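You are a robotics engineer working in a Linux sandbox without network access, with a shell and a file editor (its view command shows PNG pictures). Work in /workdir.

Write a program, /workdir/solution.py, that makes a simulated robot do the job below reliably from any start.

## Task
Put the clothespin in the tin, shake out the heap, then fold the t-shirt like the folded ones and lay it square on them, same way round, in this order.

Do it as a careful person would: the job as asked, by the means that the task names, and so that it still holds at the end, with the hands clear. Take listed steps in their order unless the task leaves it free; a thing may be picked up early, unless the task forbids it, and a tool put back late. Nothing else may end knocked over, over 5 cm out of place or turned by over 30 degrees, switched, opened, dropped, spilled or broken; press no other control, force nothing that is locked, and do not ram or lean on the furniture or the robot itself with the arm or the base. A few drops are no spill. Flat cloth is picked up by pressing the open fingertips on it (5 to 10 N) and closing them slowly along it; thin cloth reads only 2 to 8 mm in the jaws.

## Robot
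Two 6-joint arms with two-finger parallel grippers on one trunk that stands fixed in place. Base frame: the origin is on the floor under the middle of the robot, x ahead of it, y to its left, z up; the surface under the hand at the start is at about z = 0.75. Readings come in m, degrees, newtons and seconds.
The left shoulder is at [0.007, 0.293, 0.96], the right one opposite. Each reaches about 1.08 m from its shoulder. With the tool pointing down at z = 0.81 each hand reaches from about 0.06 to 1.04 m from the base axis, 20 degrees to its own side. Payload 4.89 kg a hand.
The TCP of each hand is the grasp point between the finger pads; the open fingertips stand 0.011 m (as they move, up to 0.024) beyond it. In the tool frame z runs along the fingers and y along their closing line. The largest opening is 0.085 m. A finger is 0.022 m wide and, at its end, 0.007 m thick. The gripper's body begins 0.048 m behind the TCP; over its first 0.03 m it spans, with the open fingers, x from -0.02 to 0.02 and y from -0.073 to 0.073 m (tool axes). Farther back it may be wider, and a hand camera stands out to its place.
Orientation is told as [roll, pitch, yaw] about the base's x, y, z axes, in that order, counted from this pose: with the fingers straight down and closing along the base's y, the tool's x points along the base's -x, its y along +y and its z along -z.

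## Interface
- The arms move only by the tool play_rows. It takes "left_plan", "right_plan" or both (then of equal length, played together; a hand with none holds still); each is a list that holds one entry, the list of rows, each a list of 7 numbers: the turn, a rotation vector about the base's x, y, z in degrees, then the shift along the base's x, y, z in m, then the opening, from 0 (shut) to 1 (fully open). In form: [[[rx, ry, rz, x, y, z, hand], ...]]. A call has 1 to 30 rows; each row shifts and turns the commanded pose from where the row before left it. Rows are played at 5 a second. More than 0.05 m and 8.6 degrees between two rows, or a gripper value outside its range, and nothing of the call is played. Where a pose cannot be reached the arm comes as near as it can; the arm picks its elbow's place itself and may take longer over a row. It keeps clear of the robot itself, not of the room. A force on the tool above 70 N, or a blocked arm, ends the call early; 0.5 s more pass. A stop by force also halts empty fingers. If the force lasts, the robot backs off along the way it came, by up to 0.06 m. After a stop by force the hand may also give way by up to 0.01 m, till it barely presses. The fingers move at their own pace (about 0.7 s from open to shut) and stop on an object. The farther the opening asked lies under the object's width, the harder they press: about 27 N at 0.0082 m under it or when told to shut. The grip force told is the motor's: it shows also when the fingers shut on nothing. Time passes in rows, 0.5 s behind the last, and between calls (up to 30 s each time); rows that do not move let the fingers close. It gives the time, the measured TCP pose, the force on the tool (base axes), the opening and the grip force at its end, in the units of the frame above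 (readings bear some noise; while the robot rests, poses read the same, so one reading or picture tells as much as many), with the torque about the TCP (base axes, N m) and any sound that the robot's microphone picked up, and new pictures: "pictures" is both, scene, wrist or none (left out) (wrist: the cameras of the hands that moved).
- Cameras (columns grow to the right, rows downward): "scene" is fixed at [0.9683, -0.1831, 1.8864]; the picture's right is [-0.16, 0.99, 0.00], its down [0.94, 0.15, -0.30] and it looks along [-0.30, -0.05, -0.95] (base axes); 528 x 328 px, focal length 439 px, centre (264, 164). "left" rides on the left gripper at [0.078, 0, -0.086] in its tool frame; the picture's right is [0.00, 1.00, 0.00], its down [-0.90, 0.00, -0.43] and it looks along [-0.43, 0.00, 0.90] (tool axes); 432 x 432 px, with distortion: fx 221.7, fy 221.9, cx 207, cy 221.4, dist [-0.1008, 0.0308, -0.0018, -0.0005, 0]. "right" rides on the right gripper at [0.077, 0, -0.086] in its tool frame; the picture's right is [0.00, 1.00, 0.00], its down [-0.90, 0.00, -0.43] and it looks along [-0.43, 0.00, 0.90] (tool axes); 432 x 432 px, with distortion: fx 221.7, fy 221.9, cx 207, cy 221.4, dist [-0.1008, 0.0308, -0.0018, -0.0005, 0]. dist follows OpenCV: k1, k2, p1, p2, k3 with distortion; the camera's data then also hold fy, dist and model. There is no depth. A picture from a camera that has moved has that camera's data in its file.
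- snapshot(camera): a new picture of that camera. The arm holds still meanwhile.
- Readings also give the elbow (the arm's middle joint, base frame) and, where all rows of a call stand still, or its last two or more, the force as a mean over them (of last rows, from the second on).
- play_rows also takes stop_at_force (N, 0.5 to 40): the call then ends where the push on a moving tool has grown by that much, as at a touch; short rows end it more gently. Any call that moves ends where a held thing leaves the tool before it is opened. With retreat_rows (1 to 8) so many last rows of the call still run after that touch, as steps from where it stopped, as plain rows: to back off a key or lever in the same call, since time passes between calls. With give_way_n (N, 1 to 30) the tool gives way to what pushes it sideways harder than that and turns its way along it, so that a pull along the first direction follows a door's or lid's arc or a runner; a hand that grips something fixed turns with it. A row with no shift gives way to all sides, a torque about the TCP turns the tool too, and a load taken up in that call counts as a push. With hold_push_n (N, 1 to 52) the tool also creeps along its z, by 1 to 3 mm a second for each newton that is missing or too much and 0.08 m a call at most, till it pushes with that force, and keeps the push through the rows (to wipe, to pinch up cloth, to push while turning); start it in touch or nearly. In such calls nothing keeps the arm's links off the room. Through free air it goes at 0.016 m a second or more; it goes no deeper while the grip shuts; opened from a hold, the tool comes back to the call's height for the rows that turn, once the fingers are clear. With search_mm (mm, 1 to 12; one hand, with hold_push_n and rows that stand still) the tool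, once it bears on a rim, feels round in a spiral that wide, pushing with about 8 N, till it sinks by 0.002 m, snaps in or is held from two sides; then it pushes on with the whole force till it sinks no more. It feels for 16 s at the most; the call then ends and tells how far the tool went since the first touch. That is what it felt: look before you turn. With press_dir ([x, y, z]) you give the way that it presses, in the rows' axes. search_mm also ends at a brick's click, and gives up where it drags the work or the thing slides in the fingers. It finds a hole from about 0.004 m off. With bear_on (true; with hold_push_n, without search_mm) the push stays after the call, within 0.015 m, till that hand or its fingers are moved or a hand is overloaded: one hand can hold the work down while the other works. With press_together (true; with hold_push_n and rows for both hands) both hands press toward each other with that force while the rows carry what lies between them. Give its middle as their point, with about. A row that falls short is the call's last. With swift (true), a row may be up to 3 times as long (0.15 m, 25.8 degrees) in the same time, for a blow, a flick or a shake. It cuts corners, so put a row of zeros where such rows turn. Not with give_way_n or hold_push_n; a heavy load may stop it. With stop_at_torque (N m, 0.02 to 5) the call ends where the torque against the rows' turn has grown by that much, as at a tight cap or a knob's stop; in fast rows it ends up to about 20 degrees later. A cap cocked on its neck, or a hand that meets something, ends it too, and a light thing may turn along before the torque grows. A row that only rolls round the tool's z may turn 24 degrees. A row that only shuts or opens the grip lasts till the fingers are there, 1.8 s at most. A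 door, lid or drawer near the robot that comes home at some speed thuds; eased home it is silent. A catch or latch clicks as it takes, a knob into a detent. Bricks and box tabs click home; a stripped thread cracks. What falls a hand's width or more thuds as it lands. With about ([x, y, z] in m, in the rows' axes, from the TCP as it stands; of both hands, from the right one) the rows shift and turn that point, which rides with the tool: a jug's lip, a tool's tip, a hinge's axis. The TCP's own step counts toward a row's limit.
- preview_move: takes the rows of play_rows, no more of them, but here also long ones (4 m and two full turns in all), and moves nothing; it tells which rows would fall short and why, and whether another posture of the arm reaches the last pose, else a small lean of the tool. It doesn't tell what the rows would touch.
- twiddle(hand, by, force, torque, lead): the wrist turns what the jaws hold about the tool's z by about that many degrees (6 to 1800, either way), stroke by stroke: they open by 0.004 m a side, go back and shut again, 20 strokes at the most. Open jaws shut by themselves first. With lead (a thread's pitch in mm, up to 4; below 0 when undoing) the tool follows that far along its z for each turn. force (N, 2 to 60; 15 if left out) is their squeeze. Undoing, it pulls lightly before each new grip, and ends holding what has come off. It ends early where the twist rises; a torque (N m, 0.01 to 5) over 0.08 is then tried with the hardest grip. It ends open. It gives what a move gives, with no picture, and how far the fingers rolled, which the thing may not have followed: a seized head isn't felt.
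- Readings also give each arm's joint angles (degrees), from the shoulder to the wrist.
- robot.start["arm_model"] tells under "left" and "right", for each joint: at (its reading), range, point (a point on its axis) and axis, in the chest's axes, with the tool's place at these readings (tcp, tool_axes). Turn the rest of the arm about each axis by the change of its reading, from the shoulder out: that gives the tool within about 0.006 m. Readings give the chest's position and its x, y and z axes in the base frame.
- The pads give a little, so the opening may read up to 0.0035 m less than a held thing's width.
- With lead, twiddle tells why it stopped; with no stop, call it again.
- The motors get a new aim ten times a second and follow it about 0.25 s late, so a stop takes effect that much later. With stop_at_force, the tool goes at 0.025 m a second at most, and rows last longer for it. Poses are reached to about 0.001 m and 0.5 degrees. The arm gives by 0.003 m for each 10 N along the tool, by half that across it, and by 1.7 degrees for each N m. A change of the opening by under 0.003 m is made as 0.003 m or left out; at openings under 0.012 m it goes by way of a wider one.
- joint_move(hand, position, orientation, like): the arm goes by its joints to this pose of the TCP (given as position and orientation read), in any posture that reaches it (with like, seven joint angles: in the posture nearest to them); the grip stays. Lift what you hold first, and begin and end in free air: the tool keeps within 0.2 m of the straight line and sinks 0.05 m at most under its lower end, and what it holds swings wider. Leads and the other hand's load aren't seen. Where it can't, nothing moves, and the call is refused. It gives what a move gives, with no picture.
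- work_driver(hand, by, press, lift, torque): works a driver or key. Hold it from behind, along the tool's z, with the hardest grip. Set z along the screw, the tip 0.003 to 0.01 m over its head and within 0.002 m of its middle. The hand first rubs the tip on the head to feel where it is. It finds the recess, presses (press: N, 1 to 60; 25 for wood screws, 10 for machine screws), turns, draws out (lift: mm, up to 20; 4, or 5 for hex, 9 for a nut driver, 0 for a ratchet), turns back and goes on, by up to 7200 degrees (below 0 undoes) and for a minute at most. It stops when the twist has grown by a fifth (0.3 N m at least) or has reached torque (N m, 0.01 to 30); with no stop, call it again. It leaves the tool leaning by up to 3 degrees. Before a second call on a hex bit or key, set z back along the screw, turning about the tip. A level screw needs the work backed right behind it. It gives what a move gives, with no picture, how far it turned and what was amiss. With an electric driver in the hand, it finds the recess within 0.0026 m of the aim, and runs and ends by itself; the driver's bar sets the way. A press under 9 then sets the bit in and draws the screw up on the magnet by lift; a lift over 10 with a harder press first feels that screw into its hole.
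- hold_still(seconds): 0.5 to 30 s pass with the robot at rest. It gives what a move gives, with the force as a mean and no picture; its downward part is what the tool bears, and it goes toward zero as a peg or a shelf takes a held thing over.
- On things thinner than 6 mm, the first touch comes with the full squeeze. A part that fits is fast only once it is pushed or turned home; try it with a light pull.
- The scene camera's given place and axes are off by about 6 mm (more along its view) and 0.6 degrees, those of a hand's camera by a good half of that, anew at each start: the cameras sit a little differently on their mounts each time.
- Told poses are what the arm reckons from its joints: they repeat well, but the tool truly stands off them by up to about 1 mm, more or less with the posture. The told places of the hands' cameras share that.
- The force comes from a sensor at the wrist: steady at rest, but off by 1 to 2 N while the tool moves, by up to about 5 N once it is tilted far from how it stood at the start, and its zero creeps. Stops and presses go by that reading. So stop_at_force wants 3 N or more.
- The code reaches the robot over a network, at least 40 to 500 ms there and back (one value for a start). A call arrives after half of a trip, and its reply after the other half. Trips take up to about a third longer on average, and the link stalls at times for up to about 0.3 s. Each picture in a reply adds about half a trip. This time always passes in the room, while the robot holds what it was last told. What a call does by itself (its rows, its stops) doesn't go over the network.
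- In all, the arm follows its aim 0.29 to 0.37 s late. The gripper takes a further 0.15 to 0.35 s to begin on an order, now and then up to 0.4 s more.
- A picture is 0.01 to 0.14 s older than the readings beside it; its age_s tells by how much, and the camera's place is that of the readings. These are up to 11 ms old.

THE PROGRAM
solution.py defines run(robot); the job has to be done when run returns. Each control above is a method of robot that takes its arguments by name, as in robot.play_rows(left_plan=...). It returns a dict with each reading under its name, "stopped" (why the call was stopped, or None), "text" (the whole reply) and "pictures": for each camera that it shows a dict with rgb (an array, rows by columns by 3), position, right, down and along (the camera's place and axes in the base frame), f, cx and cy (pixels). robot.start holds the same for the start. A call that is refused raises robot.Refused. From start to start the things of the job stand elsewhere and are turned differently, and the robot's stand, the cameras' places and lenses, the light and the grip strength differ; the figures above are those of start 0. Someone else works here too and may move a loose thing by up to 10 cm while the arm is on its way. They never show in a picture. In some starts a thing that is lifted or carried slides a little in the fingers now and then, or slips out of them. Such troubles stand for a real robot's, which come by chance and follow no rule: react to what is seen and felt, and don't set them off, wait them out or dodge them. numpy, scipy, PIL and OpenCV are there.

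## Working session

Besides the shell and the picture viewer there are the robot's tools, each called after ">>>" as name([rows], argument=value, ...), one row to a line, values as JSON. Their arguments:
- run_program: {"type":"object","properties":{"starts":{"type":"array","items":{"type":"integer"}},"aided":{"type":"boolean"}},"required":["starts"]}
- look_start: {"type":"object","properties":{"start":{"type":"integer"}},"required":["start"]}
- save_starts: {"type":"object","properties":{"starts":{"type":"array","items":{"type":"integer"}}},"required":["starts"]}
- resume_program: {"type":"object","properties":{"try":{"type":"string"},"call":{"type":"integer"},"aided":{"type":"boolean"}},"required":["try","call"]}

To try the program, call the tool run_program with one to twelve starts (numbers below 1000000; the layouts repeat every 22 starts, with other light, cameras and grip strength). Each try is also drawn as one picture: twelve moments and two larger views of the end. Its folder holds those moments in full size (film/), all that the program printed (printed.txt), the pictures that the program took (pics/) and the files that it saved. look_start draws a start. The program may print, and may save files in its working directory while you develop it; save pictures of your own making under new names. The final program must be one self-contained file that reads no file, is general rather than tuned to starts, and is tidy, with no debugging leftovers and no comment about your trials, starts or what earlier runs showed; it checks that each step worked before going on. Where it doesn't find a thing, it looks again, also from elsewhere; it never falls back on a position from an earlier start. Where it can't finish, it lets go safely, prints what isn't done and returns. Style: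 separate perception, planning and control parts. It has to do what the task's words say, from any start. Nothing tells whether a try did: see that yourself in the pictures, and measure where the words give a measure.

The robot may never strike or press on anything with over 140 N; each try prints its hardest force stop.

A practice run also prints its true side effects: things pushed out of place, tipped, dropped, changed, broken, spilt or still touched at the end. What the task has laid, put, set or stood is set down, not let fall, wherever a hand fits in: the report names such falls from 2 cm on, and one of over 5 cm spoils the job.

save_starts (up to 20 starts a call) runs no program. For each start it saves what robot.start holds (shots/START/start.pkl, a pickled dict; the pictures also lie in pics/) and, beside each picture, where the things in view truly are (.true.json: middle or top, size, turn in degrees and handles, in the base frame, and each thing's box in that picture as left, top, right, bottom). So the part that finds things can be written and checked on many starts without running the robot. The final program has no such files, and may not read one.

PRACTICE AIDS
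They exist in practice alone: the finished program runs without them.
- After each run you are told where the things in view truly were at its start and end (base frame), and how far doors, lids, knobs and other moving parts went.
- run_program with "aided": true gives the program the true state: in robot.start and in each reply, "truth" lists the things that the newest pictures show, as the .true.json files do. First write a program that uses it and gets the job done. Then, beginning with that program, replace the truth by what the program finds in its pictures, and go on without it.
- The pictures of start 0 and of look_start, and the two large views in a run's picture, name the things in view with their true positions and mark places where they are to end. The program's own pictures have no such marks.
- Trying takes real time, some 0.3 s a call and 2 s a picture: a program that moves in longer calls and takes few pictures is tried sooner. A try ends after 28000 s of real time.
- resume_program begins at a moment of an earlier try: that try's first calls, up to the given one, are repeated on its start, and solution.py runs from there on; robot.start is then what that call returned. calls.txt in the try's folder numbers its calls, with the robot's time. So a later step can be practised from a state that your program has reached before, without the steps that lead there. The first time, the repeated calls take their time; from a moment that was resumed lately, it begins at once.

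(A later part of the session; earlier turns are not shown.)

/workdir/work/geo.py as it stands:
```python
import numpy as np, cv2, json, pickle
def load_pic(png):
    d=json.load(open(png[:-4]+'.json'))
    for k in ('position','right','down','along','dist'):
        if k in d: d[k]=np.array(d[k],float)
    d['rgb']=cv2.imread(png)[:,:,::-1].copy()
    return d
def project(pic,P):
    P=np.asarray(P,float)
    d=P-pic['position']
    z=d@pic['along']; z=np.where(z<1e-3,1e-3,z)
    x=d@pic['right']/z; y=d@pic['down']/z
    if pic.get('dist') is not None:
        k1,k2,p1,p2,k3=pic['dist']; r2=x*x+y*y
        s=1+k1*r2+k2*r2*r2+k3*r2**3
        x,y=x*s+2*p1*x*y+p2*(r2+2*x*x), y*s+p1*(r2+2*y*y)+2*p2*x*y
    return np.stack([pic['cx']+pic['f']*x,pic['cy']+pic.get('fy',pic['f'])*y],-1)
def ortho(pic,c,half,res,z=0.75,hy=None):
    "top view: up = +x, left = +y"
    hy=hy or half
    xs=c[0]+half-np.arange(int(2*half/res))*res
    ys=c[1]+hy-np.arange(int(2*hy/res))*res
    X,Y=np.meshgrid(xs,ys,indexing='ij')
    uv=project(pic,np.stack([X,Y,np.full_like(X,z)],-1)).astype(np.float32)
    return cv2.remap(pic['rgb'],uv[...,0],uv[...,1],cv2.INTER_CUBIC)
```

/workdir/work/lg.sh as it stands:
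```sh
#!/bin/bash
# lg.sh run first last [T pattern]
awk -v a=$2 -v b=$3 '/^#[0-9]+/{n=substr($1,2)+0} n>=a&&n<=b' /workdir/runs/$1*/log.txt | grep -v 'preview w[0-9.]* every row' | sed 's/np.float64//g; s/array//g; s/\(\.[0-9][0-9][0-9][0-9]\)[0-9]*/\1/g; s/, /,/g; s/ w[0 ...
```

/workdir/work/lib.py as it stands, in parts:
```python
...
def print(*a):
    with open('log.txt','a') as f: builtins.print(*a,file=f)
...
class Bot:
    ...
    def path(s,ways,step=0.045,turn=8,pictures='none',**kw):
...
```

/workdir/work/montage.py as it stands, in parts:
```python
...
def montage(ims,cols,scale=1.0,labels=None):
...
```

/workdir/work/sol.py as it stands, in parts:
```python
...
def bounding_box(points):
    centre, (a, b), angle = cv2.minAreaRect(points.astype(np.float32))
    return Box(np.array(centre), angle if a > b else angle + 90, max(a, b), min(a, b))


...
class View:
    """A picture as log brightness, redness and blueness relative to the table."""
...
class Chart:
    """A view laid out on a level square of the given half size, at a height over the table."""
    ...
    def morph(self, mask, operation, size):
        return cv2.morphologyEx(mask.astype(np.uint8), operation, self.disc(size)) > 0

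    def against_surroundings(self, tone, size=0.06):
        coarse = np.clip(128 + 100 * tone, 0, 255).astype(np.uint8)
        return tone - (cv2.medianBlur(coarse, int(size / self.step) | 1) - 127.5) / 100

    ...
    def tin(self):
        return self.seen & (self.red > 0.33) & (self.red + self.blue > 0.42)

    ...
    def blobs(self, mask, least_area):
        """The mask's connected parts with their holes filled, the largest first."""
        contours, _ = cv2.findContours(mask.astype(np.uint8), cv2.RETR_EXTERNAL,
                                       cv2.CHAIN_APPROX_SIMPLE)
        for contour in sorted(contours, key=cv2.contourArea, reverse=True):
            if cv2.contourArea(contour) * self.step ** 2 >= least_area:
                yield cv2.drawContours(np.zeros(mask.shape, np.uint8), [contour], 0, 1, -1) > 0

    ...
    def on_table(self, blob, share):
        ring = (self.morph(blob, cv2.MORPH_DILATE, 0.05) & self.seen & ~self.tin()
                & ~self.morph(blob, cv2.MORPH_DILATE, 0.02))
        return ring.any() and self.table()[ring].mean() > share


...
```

```bash
cd /workdir; W=150 bash work/lg.sh 052_start226 15 156 'clothespin|folded' | grep -v "look<\|preview\|  >" | head -50; cd work; python3 - <<'E'
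import sys,glob,re; sys.path.insert(0,'/workdir/work')
from geo import *; from montage import montage; import sol
from sol import *
ims=[];lab=[]
fs=sorted(glob.glob('/workdir/runs/052_start226/pics/*'+'.png'))
for f in ['/workdir/runs/049_start239/pics/003_right.png']+fs[6:9]:
    p=load_pic(f); v=View(p,0.085); c=np.array([0.76,-0.35] if '239' in f else [0.73,-0.545])
    ch=Chart(v,c,0.13,0.01); y=cv2.GaussianBlur(ch.against_surroundings(ch.blue), (0, 0), 1)
    g=lambda a,lo,hi: np.dstack([np.clip((a-lo)/(hi-lo)*255,0,255).astype(np.uint8)]*3)
    m=g(y,-0.2,0.1).copy(); w=(y<-0.05)&~ch.tin()&ch.seen; m[w]=(0,255,255)
    for b in ch.blobs(ch.morph(w,cv2.MORPH_CLOSE,0.008),0.0004): bx=bounding_box(ch.xy[b]); print(f[-13:],np.round(bx.centre,3),'%.3f %.3f red %.2f blue %.2f light %.2f y %.3f fill %.2f'%(bx.length,bx.width,ch.red[b].mean(),ch.blue[b].mean(),ch.light[b].mean(),np.median(y[b]),b.sum()*4e-6/bx.length/bx.width),ch.on_table(b,0.25))
    ims+=[ortho(p,c,0.13,0.001,0.76)[:,:,::-1].copy(),cv2.resize(m[::-1,::-1],(260,260),interpolation=cv2.INTER_NEAREST)]; lab+=[f[-13:],'']
cv2.imwrite('/workdir/work/o.png',montage(ims,4,1,lab))
E
```

```text
#15 23.9 n5 let_go<dropat<<module> L [0.52,0.311,1.072] [0,0,0] F[0.1,0.5,-0.1] o0.0404 R [0.698,-0.493,0.923] [0,0,-80] F[-0.1,-0.2,-0.1] o0.0400 
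#26 33.8 n3 travel<approach<pick_peg L [0.521,0.3,1.06] [0,0,0] F[-0.1,0.3,-0.4] o0.0852 R [0.68,-0.535,0.853] [0,0,-24] F[-0.3,0.0,0.3] o0.0852 
#27 snapshot {'camera': 'right'} view<pick_peg<put_peg_in_tin
#32 38.8 n3 travel<approach<pick_peg L [0.52,0.3,1.06] [0,0,0] F[0.1,-0.1,0.0] o0.0852 R [0.673,-0.528,0.854] [0,0,-31] F[-0.3,-0.3,0.7] o0.0852 
#33 snapshot {'camera': 'right'} view<pick_peg<put_peg_in_tin
#34 41.3 n2 pick_peg<put_peg_in_tin R [0.671,-0.532,0.798] [0,0,-31] F[-0.3,-2.2,6.3] o0.0475 
      T clothespin [0.668,-0.525,0.759] 148.0
      T folded t-shirt [0.571,-0.596,0.787] -82.0
#35 43.2 n1 pick_peg<put_peg_in_tin R [0.672,-0.531,0.786] [0,0,-31] F[-0.1,1.3,4.3] o0.0444 STOP stopped in row 1 (right hand): the force on the tool
      T clothespin [0.669,-0.524,0.759] 145.0
      T folded t-shirt [0.578,-0.596,0.781] -79.0
#36 44.8 n1 pick_peg<put_peg_in_tin R [0.67,-0.53,0.789] [0,0,-32] F[-1.4,-0.1,3.1] o0.0300 STOP stopped in row 1 (right hand): the held thing left th
      T clothespin [0.666,-0.527,0.759] 144.0
      T folded t-shirt [0.578,-0.608,0.789] -74.0
  * trouble: the fingers missed the clothespin
#37 46.0 n1 let_go<pegonly R [0.67,-0.53,0.789] [0,0,-32] F[-0.6,0.0,2.8] o0.0300 
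#38 48.0 n5 let_go<pegonly L [0.52,0.3,1.072] [0,0,0] F[0.0,0.5,-0.5] o0.0400 R [0.67,-0.53,0.921] [0,0,-32] F[-0.1,0.2,-0.2] o0.0404 
      T clothespin [0.666,-0.528,0.759] 145.0
      T folded t-shirt [0.572,-0.615,0.781] -75.0
#64 71.2 n3 travel<approach<pick_peg L [0.52,0.3,1.061] [0,0,0] F[0.5,0.0,-0.5] o0.0852 R [0.672,-0.534,0.853] [0,0,-38] F[0.0,0.0,0.3] o0.0852 
#65 snapshot {'camera': 'right'} view<pick_peg<put_peg_in_tin
#66 73.7 n2 pick_peg<put_peg_in_tin R [0.675,-0.53,0.832] [0,0,-38] F[0.0,0.2,0.6] o0.0000 
#67 76.0 n1 pick_peg<put_peg_in_tin R [0.675,-0.529,0.808] [0,0,-39] F[-0.1,0.0,-0.2] o0.0000 STOP stopped in row 1 (right hand): the force on the too
      T folded t-shirt [0.57,-0.617,0.781] -76.0
#68 78.1 n3 pick_peg<put_peg_in_tin R [0.675,-0.529,0.807] [0,0,-39] F[-0.1,0.5,0.5] o0.0444 
      T folded t-shirt [0.557,-0.63,0.781] -77.0
#69 79.5 n1 pick_peg<put_peg_in_tin R [0.674,-0.529,0.807] [0,0,-39] F[0.0,0.2,0.6] o0.0444 STOP stopped in row 1 (right hand): the force on the tool 
#70 81.3 n1 pick_peg<put_peg_in_tin R [0.675,-0.53,0.809] [0,0,-38] F[0.2,0.4,0.2] o0.0000 
  * trouble: the fingers missed the clothespin
#71 83.3 n5 let_go<pegonly L [0.52,0.3,1.072] [0,0,0] F[0.5,0.0,0.2] o0.0404 R [0.675,-0.53,0.923] [0,0,-38] F[0.0,0.4,0.3] o0.0400 
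#118 131.7 n3 travel<approach<pick_peg L [0.52,0.3,1.061] [0,0,0] F[0.4,0.3,-0.3] o0.0848 R [0.685,-0.541,0.855] [0,0,-16] F[0.0,0.5,-0.1] o0.0852 
#119 snapshot {'camera': 'right'} view<pick_peg<put_peg_in_tin
#121 133.8 n1 travel<approach<pick_peg L [0.52,0.3,1.061] [0,0,0] F[0.2,0.1,-0.3] o0.0848 R [0.669,-0.529,0.853] [0,0,-35] F[-0.1,-0.1,0.3] o0.0852 
#122 snapshot {'camera': 'right'} view<pick_peg<put_peg_in_tin
#142 150.8 n3 travel<approach<pick_peg L [0.52,0.3,1.06] [0,0,0] F[0.6,0.4,-0.6] o0.0848 R [0.683,-0.538,0.855] [0,0,-20] F[-0.6,0.1,0.4] o0.0852 
#143 snapshot {'camera': 'right'} view<pick_peg<put_peg_in_tin
#144 153.4 n2 pick_peg<put_peg_in_tin R [0.678,-0.536,0.831] [0,0,-20] F[0.2,0.2,0.1] o0.0000 
#145 155.8 n1 pick_peg<put_peg_in_tin R [0.678,-0.536,0.797] [0,0,-20] F[-0.1,-0.2,0.5] o0.0000 
#146 158.0 n3 pick_peg<put_peg_in_tin R [0.678,-0.536,0.797] [0,0,-20] F[0.0,-0.3,0.5] o0.0439 
#147 159.9 n1 pick_peg<put_peg_in_tin R [0.679,-0.536,0.774] [0,0,-20] F[-0.8,0.0,0.2] o0.0439 
#148 161.7 n1 pick_peg<put_peg_in_tin R [0.679,-0.535,0.778] [0,0,-20] F[-0.2,-0.2,0.4] o0.0161 
      T clothespin [0.664,-0.53,0.759] 160.0
      T folded t-shirt [0.556,-0.632,0.781] -77.0
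#149 165.1 n12 carry<put_peg_in_tin R [0.756,-0.542,0.828] [0,0,-93] F[-0.8,-0.2,-0.1] o0.0161 
      T clothespin [0.757,-0.527,0.809] 87.0
#150 snapshot {'camera': 'right'} view<put_peg_in_tin<pegonly
#151 168.8 n2 put_peg_in_tin<pegonly R [0.756,-0.543,0.782] [0,0,-93] F[-0.4,-0.1,1.1] o0.0161 STOP stopped in row 2 (right hand): the force on the to
      T clothespin [0.757,-0.528,0.763] 87.0
#152 170.4 n1 put_peg_in_tin<pegonly R [0.756,-0.542,0.781] [0,0,-93] F[-0.4,0.1,0.5] o0.0319 
      T clothespin [0.757,-0.528,0.762] 87.0
003_right.png [ 0.653 -0.36 ] 0.083 0.019 red 0.11 blue -0.15 light -1.55 y -0.084 fill 0.61 True
003_right.png [ 0.817 -0.363] 0.062 0.015 red 0.11 blue -0.07 light -1.01 y -0.062 fill 0.74 True
022_right.png [ 0.673 -0.531] 0.085 0.031 red 0.12 blue -0.13 light -1.04 y -0.062 fill 0.58 True
022_right.png [ 0.659 -0.577] 0.052 0.014 red 0.12 blue -0.15 light -1.45 y -0.104 fill 0.86 True
025_right.png [ 0.673 -0.528] 0.087 0.024 red 0.12 blue -0.13 light -1.01 y -0.063 fill 0.73 True
028_right.png [ 0.673 -0.53 ] 0.085 0.027 red 0.11 blue -0.13 light -1.00 y -0.076 fill 0.71 True
```

View /workdir/work/o.png

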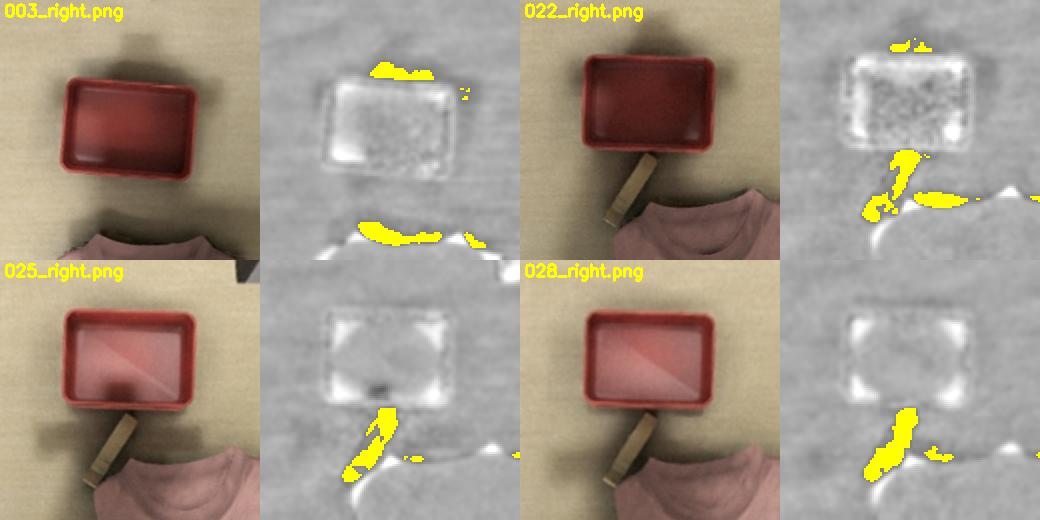

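```bash
cd /workdir; sed -n 1,520p work/sol.py
```

```text
"""Put the clothespin in the tin, shake out the heap, fold the t-shirt and lay it on the pile.

Perception lays the hand cameras' pictures out on the table and measures things there.
Planning turns those measures into routes of the fingertips that both arms can follow.
Control plays the routes and checks the grips. The job, at the end, ties the three together.
Lengths are in metres, angles in degrees, all in the base frame.
"""
import functools
import heapq
import itertools
from collections import namedtuple

import cv2
import numpy as np
from scipy.spatial.transform import Rotation

TABLE = 0.75
OPEN = 0.085
GRAIN = 0.003    # the spacing of the points that stand for the shirt
SIDE = {"left": 1, "right": -1}
OTHER = {"left": "right", "right": "left"}


class Trouble(Exception):
    """A step did not work out."""


def wrap(angle, period=360):
    return (angle + period / 2) % period - period / 2


def toward(angle):
    return np.array([np.cos(np.radians(angle)), np.sin(np.radians(angle))])


def heading(vector):
    vector = np.asarray(vector)
    return np.degrees(np.arctan2(vector[..., 1], vector[..., 0]))


def distance(a, b):
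    return np.linalg.norm(np.asarray(a) - b, axis=-1)


class Axes(namedtuple("Axes", "origin angle")):
    """A frame on the table: s runs along the angle and v to the left of it."""

    def at(self, s, v=0.0):
        return self.origin + s * toward(self.angle) + v * toward(self.angle + 90)

    def local(self, points):
        offset = np.asarray(points) - self.origin
        return offset @ toward(self.angle), offset @ toward(self.angle + 90)


class Box(namedtuple("Box", "centre angle length width")):
    """A rectangle on the table whose length runs along the angle."""

    @property
    def axes(self):
        return Axes(self.centre, self.angle)

    def corners(self):
        return np.array([self.axes.at(s * self.length / 2, v * self.width / 2)
                         for s, v in ((1, 1), (1, -1), (-1, -1), (-1, 1))])

    def points(self):
        s, v = np.meshgrid(*(np.arange(-size / 2, size / 2, GRAIN)
                             for size in (self.length, self.width)))
        return self.axes.at(s.reshape(-1, 1), v.reshape(-1, 1))

    def beyond(self, points):
        """How far each of the points lies outside the rectangle."""
        s, v = self.axes.local(points)
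        return np.maximum(abs(s) - self.length / 2, abs(v) - self.width / 2)


def bounding_box(points):
    centre, (a, b), angle = cv2.minAreaRect(points.astype(np.float32))
    return Box(np.array(centre), angle if a > b else angle + 90, max(a, b), min(a, b))


# ---------------------------------------------------------------------------------- perception

class View:
    """A picture as log brightness, redness and blueness relative to the table."""

    OPEN_FINGERS = [(0, 310), (50, 300), (105, 245), (135, 245), (140, 290), (115, 350),
                    (125, 360), (285, 360), (297, 350), (272, 290), (275, 245), (305, 245),
                    (365, 300), (432, 315), (432, 432), (0, 432)]
    ANY_FINGERS = [(0, 310), (105, 238), (305, 238), (432, 315), (432, 432), (0, 432)]

    def __init__(self, picture, opening=None):
        """The opening is that of the fingers in a hand camera's picture."""
        self.picture = picture
        logs = np.log(cv2.GaussianBlur(picture["rgb"].astype(np.float32), (0, 0), 0.8) + 4)
        red, green, blue = np.moveaxis(logs, 2, 0)
        tones = np.dstack([logs.mean(2), red - green, blue - green])
        self.clear = np.ones(red.shape, np.uint8)
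        if opening is not None:
            fingers = self.OPEN_FINGERS if opening > OPEN - 0.004 else self.ANY_FINGERS
            cv2.fillPoly(self.clear, [np.array(fingers)], 0)
        pale = ((self.clear > 0) & (abs(tones[..., 1] - 0.1) < 0.16)
                & (abs(tones[..., 2] + 0.19) < 0.19))
        pale = tones[pale if pale.sum() > 100 else self.clear > 0]
        bright = pale[pale[:, 0] > np.percentile(pale[:, 0], 90) - 0.25]
        self.tones = tones - np.median(bright, 0)

    def middle(self):
        """The spot on the table that the camera looks at."""
        position, along = np.array(self.picture["position"]), np.array(self.picture["along"])
        return position[:2] + along[:2] * (position[2] - TABLE) / max(-along[2], 0.7)

    def pixels(self, points):
        camera = self.picture
        offset = points - np.asarray(camera["position"])
        depth = np.maximum(offset @ np.asarray(camera["along"]), 1e-3)
        x = offset @ np.asarray(camera["right"]) / depth
        y = offset @ np.asarray(camera["down"]) / depth
        k1, k2, p1, p2, k3 = camera.get("dist", np.zeros(5))
        r2 = np.minimum(x * x + y * y, 4)
        scale = 1 + r2 * (k1 + r2 * (k2 + r2 * k3))
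        x, y = (x * scale + 2 * p1 * x * y + p2 * (r2 + 2 * x * x),
                y * scale + 2 * p2 * x * y + p1 * (r2 + 2 * y * y))
        return ((camera["cx"] + camera["f"] * x).astype(np.float32),
                (camera["cy"] + camera.get("fy", camera["f"]) * y).astype(np.float32))


class Chart:
    """A view laid out on a level square of the given half size, at a height over the table."""

    def __init__(self, view, centre, half, height=0.002, step=0.002):
        self.step = step
        ticks = np.arange(-half, half, step)
        self.xy = np.stack(np.meshgrid(centre[0] + ticks, centre[1] + ticks, indexing="ij"), -1)
        level = np.full(self.xy.shape[:2], TABLE + height)
        columns, rows = view.pixels(np.dstack([self.xy, level]))
        self.seen = cv2.remap(view.clear, columns, rows, cv2.INTER_NEAREST) > 0
        tones = cv2.remap(view.tones, columns, rows, cv2.INTER_LINEAR,
                          borderMode=cv2.BORDER_REPLICATE)
        self.light, self.red, self.blue = np.moveaxis(tones, 2, 0)

    def disc(self, size):
        return cv2.getStructuringElement(cv2.MORPH_ELLIPSE, (int(size / self.step) | 1,) * 2)

    def morph(self, mask, operation, size):
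        return cv2.morphologyEx(mask.astype(np.uint8), operation, self.disc(size)) > 0

    def against_surroundings(self, tone, size=0.06):
        coarse = np.clip(128 + 100 * tone, 0, 255).astype(np.uint8)
        return tone - (cv2.medianBlur(coarse, int(size / self.step) | 1) - 127.5) / 100

    def table(self):
        return self.seen & (self.light > -0.9) & (np.hypot(self.red, self.blue) < 0.13)

    def shirt(self):
        return self.seen & (self.blue - self.red > 0.33) & (self.red < -0.15) & (self.blue > -0.06)

    def pile(self):
        return (self.seen & (self.red + self.blue > 0.17) & (self.red > 0.05) & (self.red < 0.42)
                & (self.blue > -0.02) & (self.light > -1.1))

    def tin(self):
        return self.seen & (self.red > 0.33) & (self.red + self.blue > 0.42)

    def vacant(self):
        """Bare table, or the shirt: no thing lies there, not even a thin or a pale one."""
        tone = cv2.GaussianBlur(self.light + 2 * self.red, (0, 0), 0.002 / self.step)
        thin = cv2.morphologyEx(tone, cv2.MORPH_BLACKHAT, self.disc(0.014)) > 0.08
        cloth = sum(self.blobs(self.shirt(), 0.005), np.zeros(thin.shape)) > 0
        shadow = self.morph(cloth, cv2.MORPH_DILATE, 0.04) & (self.blue > -0.25)
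        return self.table() & (self.red + self.blue < 0.1) & ~thin | cloth | shadow

    def blobs(self, mask, least_area):
        """The mask's connected parts with their holes filled, the largest first."""
        contours, _ = cv2.findContours(mask.astype(np.uint8), cv2.RETR_EXTERNAL,
                                       cv2.CHAIN_APPROX_SIMPLE)
        for contour in sorted(contours, key=cv2.contourArea, reverse=True):
            if cv2.contourArea(contour) * self.step ** 2 >= least_area:
                yield cv2.drawContours(np.zeros(mask.shape, np.uint8), [contour], 0, 1, -1) > 0

    def whole(self, blob):
        return self.seen[self.morph(blob, cv2.MORPH_DILATE, 0.012)].all()

    def on_table(self, blob, share):
        ring = (self.morph(blob, cv2.MORPH_DILATE, 0.05) & self.seen & ~self.tin()
                & ~self.morph(blob, cv2.MORPH_DILATE, 0.02))
        return ring.any() and self.table()[ring].mean() > share


def glimpses(view, colour, least_area):
    """The middles of the largest patches of a colour on the table, even of half hidden ones."""
    chart = Chart(view, view.middle(), 0.75, 0.02, 0.004)
    blobs = itertools.islice(chart.blobs(colour(chart), least_area), 3)
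    return [chart.xy[blob].mean(0) for blob in blobs if chart.on_table(blob, 0.25)]


def find_peg(view, near, half):
    """The clothespin is warmer than the table; by the tin, only its lack of blue tells it."""
    chart = Chart(view, near, half, 0.01)
    tin = sum(chart.blobs(chart.tin(), 0.004), np.zeros(chart.seen.shape))
    by_tin, at_tin = (chart.morph(tin, cv2.MORPH_DILATE, size) for size in (0.1, 0.03))
    warm = chart.against_surroundings(chart.red - chart.blue) > 0.085
    yellow = cv2.GaussianBlur(chart.against_surroundings(chart.blue), (0, 0), 1) < -0.05
    wood = chart.seen & np.where(by_tin, yellow & ~chart.tin(), warm)
    for blob in chart.blobs(chart.morph(wood, cv2.MORPH_CLOSE, 0.008), 0.0005):
        box = bounding_box(chart.xy[blob])
        shortest, reddest, darkest, share = ((0.052, 0.21, -1.2, 0.25) if at_tin[blob].any() else
                                             (0.06, 0.125, -0.85, 0.55))
        if (shortest < box.length < 0.11 and 0.011 < box.width < 0.04 and chart.whole(blob)
                and 0 < chart.red[blob].mean() < reddest and -0.22 < chart.blue[blob].mean() < -0.04
                and chart.light[blob].mean() > darkest and chart.on_table(blob, share)):
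            axis = np.linalg.eigh(np.cov(chart.xy[blob].T))[1][:, 1]
            return box._replace(angle=heading(axis))
    return None


def find_tin(view, near, half):
    chart = Chart(view, near, half, 0.03)
    for blob in chart.blobs(chart.morph(chart.tin(), cv2.MORPH_CLOSE, 0.008), 0.006):
        box = bounding_box(chart.xy[blob])
        if (0.1 < box.length < 0.17 and 0.07 < box.width < 0.13 and chart.whole(blob)
                and chart.on_table(blob, 0.3)):
            return box
    return None


def shows_tin_at(view, tin):
    """Whether the part of the tin that the fingers leave in view lies where it is expected."""
    chart = Chart(view, tin.centre, 0.14, 0.03)
    expected = chart.xy[chart.seen & (tin.beyond(chart.xy) < 0)]
    return any(distance(chart.xy[blob].mean(0), expected.mean(0)) < 0.01
               for blob in chart.blobs(chart.tin(), 0.002) if len(expected))


def shows_peg_in(view, tin):
    chart = Chart(view, tin.centre, 0.08, 0.018, 0.001)
    inside = chart.seen & (tin.beyond(chart.xy) < -0.012)
    wood = inside & (chart.red < 0.3) & (chart.blue < 0.02) & (chart.light > -1.1)
    return wood.sum() * chart.step ** 2 > 0.0004


def shows_peg_on_rim(view, tin):
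    peg = find_peg(view, tin.centre, 0.16)
    return peg is not None and tin.beyond(peg.centre) < 0 < tin.beyond(peg.corners()).max() - 0.005


def find_pile(view, near, half, height=0.035):
    """The top folded shirt with its rounded rim; the box's angle points to its collar."""
    chart, rim = Chart(view, near, half, height), 0.008
    for blob in chart.blobs(chart.morph(chart.pile(), cv2.MORPH_OPEN, 0.012), 0.022):
        box = bounding_box(chart.xy[blob])
        if box.length < 0.3 and chart.whole(blob) and chart.on_table(blob, 0.3):
            box = fit_box(chart.xy[blob], box.angle)
            s, v = box.axes.local(chart.xy)
            seams = np.maximum(-chart.against_surroundings(chart.light, 0.02), 0)
            seams[~blob] = 0.1
            middle = (abs(v) < 0.25 * box.width) & (abs(s) < box.length / 2 - 0.006)
            ahead, behind = (seams[middle & (way * s > 0.2 * box.length)].mean() for way in (1, -1))
            return Box(box.centre, wrap(box.angle + (0 if ahead > behind else 180)),
                       box.length + 2 * rim, box.width + 2 * rim)
    return None


def find_shirt(view, near, half, height=0.002):
    """The points that the shirt covers, or None unless all of it is in view."""
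    chart = Chart(view, near, half, height, GRAIN)
    for blob in chart.blobs(chart.shirt(), 0.02):
        hue, light = np.median((chart.red + chart.blue)[blob]), np.median(chart.light[blob])
        teal, pale = hue < -0.27, hue > -0.1 and light > -0.25
        if not (teal or pale) and chart.whole(blob) and chart.on_table(blob, 0.15):
            return chart.xy[blob]
    return None


def edges_across(s, v, stations):
    """The least and the greatest v of the points at each station of s."""
    cuts = [v[abs(s - station) < 0.005] for station in stations]
    return np.array([(cut.min(), cut.max()) if len(cut) else (np.nan, np.nan) for cut in cuts]).T


def fit_box(points, angle, part=(0.1, 0.9)):
    """The box whose long sides follow the outline over the given part of its length."""
    axes = Axes(points.mean(0), angle)
    for _ in range(2):
        s, v = axes.local(points)
        stations = s.min() + np.ptp(s) * np.linspace(*part, 16)
        low, high = edges_across(s, v, stations)
        middle = (low + high) / 2
        slope = np.nanmedian((middle[8:] - middle[:8]) / (stations[8:] - stations[:8]))
        axes = Axes(axes.at(0, np.nanmedian(middle - slope * stations)),
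                    axes.angle + np.degrees(np.arctan(slope)))
    width = np.nanmedian(high - low)
    s, v = axes.local(points)
    low, high = edges_across(v, s, width * np.linspace(-0.42, 0.42, 15))
    start, end = np.nanpercentile(low, 25), np.nanpercentile(high, 75)
    return Box(axes.at((start + end) / 2), axes.angle, end - start, width)


def outermost(points, angle):
    reach = points @ toward(angle)
    return points[reach > reach.max() - 0.002].mean(0)


def corner_heading(points, corner):
    return heading(corner - points[distance(points, corner) < 0.035].mean(0))


def far_ends(points):
    """The two points of the outline that lie farthest apart."""
    hull = cv2.convexHull(points.astype(np.float32))[:, 0]
    spans = distance(hull[:, None], hull)
    return hull[list(np.unravel_index(spans.argmax(), spans.shape))].astype(float)


def third_end(points, ends):
    """The point of the outline that lies farthest from the line through the two ends."""
    return points[abs(Axes(ends[0], heading(ends[1] - ends[0])).local(points)[1]).argmax()]


def area(points):
    return len(points) * GRAIN ** 2


def find_hem(points):
    """Axes in the middle of the hem and its corners, if a whole hem ends the outline."""
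    depth, best = 0.09, (0.88, None)
    for angle in range(0, 360, 2):
        s, v = Axes(np.zeros(2), angle).local(points)
        band = v[s < np.percentile(s, 0.5) + depth]
        width = np.ptp(np.percentile(band, [0.5, 99.5]))
        fill = area(band) / (depth * width)
        if 0.29 < width < 0.36 and fill > best[0] and area(points) > 0.07:
            best = (fill, angle)
    angle = best[1]
    if angle is None:
        return None
    band = points[points @ toward(angle) < (points @ toward(angle)).min() + depth]
    left, right = (outermost(band, angle + side * 135) for side in (1, -1))
    return Axes((left + right) / 2, angle), left, right


def lies_flat(points, body, fullness):
    """Whether the outline is that of a whole shirt: wide, long and full, with both sleeves out."""
    s, v = body.axes.local(points)
    top, upper = v[s > body.length / 2 - 0.04], v[s > 0]
    return (body.width > 0.3 and 1.23 < body.length / body.width < 1.45 and abs(top.mean()) < 0.035
            and min(upper.max(), -upper.min()) > 0.56 * body.width
            and area(points) > fullness * body.length * body.width)


def find_print(view, points):
    """The middle of the print on the shirt's chest, or None if that does not show."""
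    chart = Chart(view, points.mean(0), 0.3, 0.02, GRAIN)
    cloth = next(chart.blobs(chart.shirt(), 0.012), np.zeros_like(chart.seen))
    red = chart.xy[chart.morph(cloth, cv2.MORPH_ERODE, 0.02) & (chart.red > 0.1)]
    return np.median(red, 0) if area(red) > 0.001 else None


def fit_packet(points, chest, expected):
    """The folded shirt's box, pointing to the collar: away from the print, about as expected."""
    box = bounding_box(points)
    collar = heading(box.centre - chest + 0.015 * toward(expected))
    return fit_box(points, box.angle + 90 * round((collar - box.angle) / 90))


def untidiness(points, packet, pile):
    """The packet's worst flaw in size, fullness or what sticks out; 1 is the most a neat one has."""
    return max(abs(packet.length - pile.length) / 0.024, abs(packet.width - pile.width) / 0.024,
               (1 - area(points) / packet.length / packet.width) / 0.08,
               np.percentile(packet.beyond(points), 99.9) / 0.014)


def misfit(packet, pile):
    """How far the packet's edges lie from the pile's at the most."""
    return np.abs(pile.axes.local(pile.centre + packet.corners() - pile.corners())).max()


def shows_edge(view, grip):
    """Whether the cloth still lies where the grip expects it: under it, and not beyond."""
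    chart = Chart(view, grip.point, 0.09, grip.thickness)
    s, v = Axes(grip.point, grip.heading).local(chart.xy)
    line = chart.seen & (abs(v) < 0.004)
    under = ~chart.table()[line & (abs(s) < 0.008)]
    beyond = chart.shirt()[line & (abs(s - grip.depth - 0.022) < 0.016)]
    return under.sum() >= 0.3 * len(under) and beyond.sum() <= 0.85 * len(beyond)


class Floorplan:
    """How much each spot of the table is in the way of the shirt: 1 on things and off the table."""

    def __init__(self, views, centre):
        free, coloured, nearest = False, False, np.inf
        for view in views:
            chart = Chart(view, centre, 0.6, 0.0)
            camera = view.picture["position"]
            far = np.hypot(distance(chart.xy, camera[:2]), camera[2] - TABLE)
            closer = chart.morph(chart.seen, cv2.MORPH_ERODE, 0.02) & (far < nearest)
            free, nearest = np.where(closer, chart.vacant(), free), np.where(closer, far, nearest)
            coloured = np.where(closer, abs(chart.red + chart.blue) > 0.4, coloured)
        self.things = chart.xy[chart.morph(coloured & ~free, cv2.MORPH_OPEN, 0.005)]
        room = cv2.distanceTransform(free.astype(np.uint8), cv2.DIST_L2, 5)[::4, ::4] * chart.step
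        self.xy, self.step = chart.xy[::4, ::4], 4 * chart.step
        self.crowding = np.clip(1 - room / 0.035, 0, 1) ** 2

    def overlap(self, outline, angle):
        """For each spot, the crowded area under the outline (s, v) laid there at this angle."""
        corners = np.array([Axes(np.zeros(2), angle).at(s, v) for s, v in outline]) / self.step
        half = int(abs(corners).max()) + 1
        stamp = cv2.fillPoly(np.zeros((2 * half + 1,) * 2, np.float32),
                             [np.round(corners[:, ::-1] + half).astype(np.int32)], 1)
        free = cv2.filter2D(1 - self.crowding, -1, stamp, borderType=cv2.BORDER_CONSTANT)
        return (stamp.sum() - free) * self.step ** 2


# ------------------------------------------------------------------------------------ planning
# A pose is an array: the point between the fingertips (x, y, z), the hand's yaw, the lean of
# the fingers as a level vector (two numbers), and the opening.

YAW, LEAN, GAP = 3, slice(4, 6), 6
DOWN = Rotation.from_matrix(np.diag([-1.0, 1.0, -1.0]))
CAMERA = np.array([0.078, 0, -0.086])
CLEAR = 0.15


def pose(xy, height, yaw=0.0, lean=(0, 0), gap=OPEN):
    return np.array([xy[0], xy[1], TABLE + height, yaw, lean[0], lean[1], gap], float)


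def moved(start, shift=(0, 0), up=0.0, gap=None):
    result = start + [shift[0], shift[1], up, 0, 0, 0, 0]
    if gap is not None:
        result[..., GAP] = gap
    return result


def raised(start, gap=None):
    return moved(start, up=max(0, TABLE + CLEAR - start[2]), gap=gap)


def tip_lead(gap):
    """How far the fingertips stand beyond the TCP; they swing forward as they shut."""
    link = 0.05715
    return 0.024 - link + np.sqrt(link ** 2 - (gap / 2 - 0.0055) ** 2)


def tool_frames(poses):
    """The TCP positions and the rotations of an array of poses."""
    zero = np.zeros(len(poses))
    tilt = Rotation.from_rotvec(np.c_[poses[:, 5], -poses[:, 4], zero], degrees=True)
    turns = tilt * Rotation.from_rotvec(np.c_[zero, zero, poses[:, YAW]], degrees=True) * DOWN
    return poses[:, :3] - turns.apply([0, 0, 1]) * tip_lead(poses[:, GAP:]), turns


def arm_base(hand):
    return np.array([0.06, 0.42 * SIDE[hand]])


def unwound(hand, xy, yaw):
    """The same yaw, counted within the turn that the wrist has there."""
    ahead = heading(np.asarray(xy) - arm_base(hand))
    return ahead + wrap(yaw - ahead)


class Postures:
    """How an arm stands at each of an array of poses."""

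    UPPER, FORE, OFFSET, WRIST, HAND = 0.425, 0.3922, 0.134, 0.0997, 0.2423

    def __init__(self, hand, poses):
        side, up = SIDE[hand], np.array([0, 0, 1.0])
        tcp, turns = tool_frames(poses)
        x, y, z = np.moveaxis(turns.as_matrix(), 2, 0)
        base = np.append(arm_base(hand), 0.96)
        wrist = tcp - self.HAND * z
        radius = np.maximum(distance(wrist[:, :2], base[:2]), self.OFFSET)
        swing = np.radians(heading(wrist - base)) + side * np.arcsin(self.OFFSET / radius)
        ahead = np.c_[np.cos(swing), np.sin(swing), np.zeros(len(poses))]
        inward = side * np.cross(ahead, up)
        link = side * np.cross(inward, z)
        link /= np.linalg.norm(link, axis=1, keepdims=True)
        knuckle = wrist - self.WRIST * link
        out, rise = ((knuckle - base) * ahead).sum(1), knuckle[:, 2] - base[2]
        stretch = np.hypot(out, rise)
        cosine = (stretch ** 2 + self.UPPER ** 2 - self.FORE ** 2) / (2 * stretch * self.UPPER)
        shoulder = np.arctan2(out, rise) - np.arccos(np.clip(cosine, -1, 1))
        elbow = base + self.UPPER * (np.sin(shoulder)[:, None] * ahead
                                     + np.cos(shoulder)[:, None] * up)
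        self.roll = np.degrees(np.arctan2((np.cross(link, x) * z).sum(1), -(link * x).sum(1)))
        aside, camera = self.OFFSET * inward, tcp + 0.075 * x - 0.095 * z
        base = base + 0 * tcp
        self.limbs = [(base - 0.12 * up, base, 0.07, 3), (base, base + aside, 0.065, 3),
                      (base + aside, base + aside, 0.07, 1),
                      (0.7 * base + 0.3 * elbow + aside, elbow + aside, 0.1, 6),
                      (elbow, knuckle - aside, 0.05, 8),
                      (knuckle - aside, knuckle, 0.05, 3), (knuckle, wrist, 0.05, 3),
                      (wrist, tcp - 0.07 * z, 0.045, 5), (camera, camera, 0.03, 1),
                      (tcp - 0.04 * (z + y), tcp - 0.04 * (z - y), 0.025, 2)]
        lowest = np.minimum(knuckle[:, 2] - 0.07, camera[:, 2] - 0.038)
        lowest = np.minimum(lowest, tcp[:, 2] - 0.04 * (z[:, 2] + abs(y[:, 2])) - 0.025)
        rearmost = np.minimum(tcp[:, 0] - 0.04 * z[:, 0] - 0.05 * abs(y[:, 0]), wrist[:, 0] + 0.06)
        self.at_trunk = (rearmost < 0.18) & (abs(tcp[:, 1]) < 0.3)
        self.fits = ((stretch > 0.185) & (stretch < 0.81) & (shoulder > np.radians(-25))
                     & (distance(tcp[:, :2], base[:, :2]) > 0.24) & (abs(self.roll) < 168)
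                     & (lowest > TABLE) & ~self.at_trunk)

    def balls(self):
        centres = [a + (b - a) * t for a, b, _, n in self.limbs for t in np.linspace(0, 1, n)]
        return np.stack(centres, 1), np.array([r for _, _, r, n in self.limbs for _ in range(n)])


def clearances(one, other):
    """The room between two arms at each of the postures that they go through together."""
    (a, radii_a), (b, radii_b) = one.balls, other.balls
    return (distance(a[:, :, None], b[:, None]) - radii_a[:, None] - radii_b).min((1, 2))


def eased(hand, poses):
    """The poses, leant outward or inward as little as brings them in reach; None if none does."""
```

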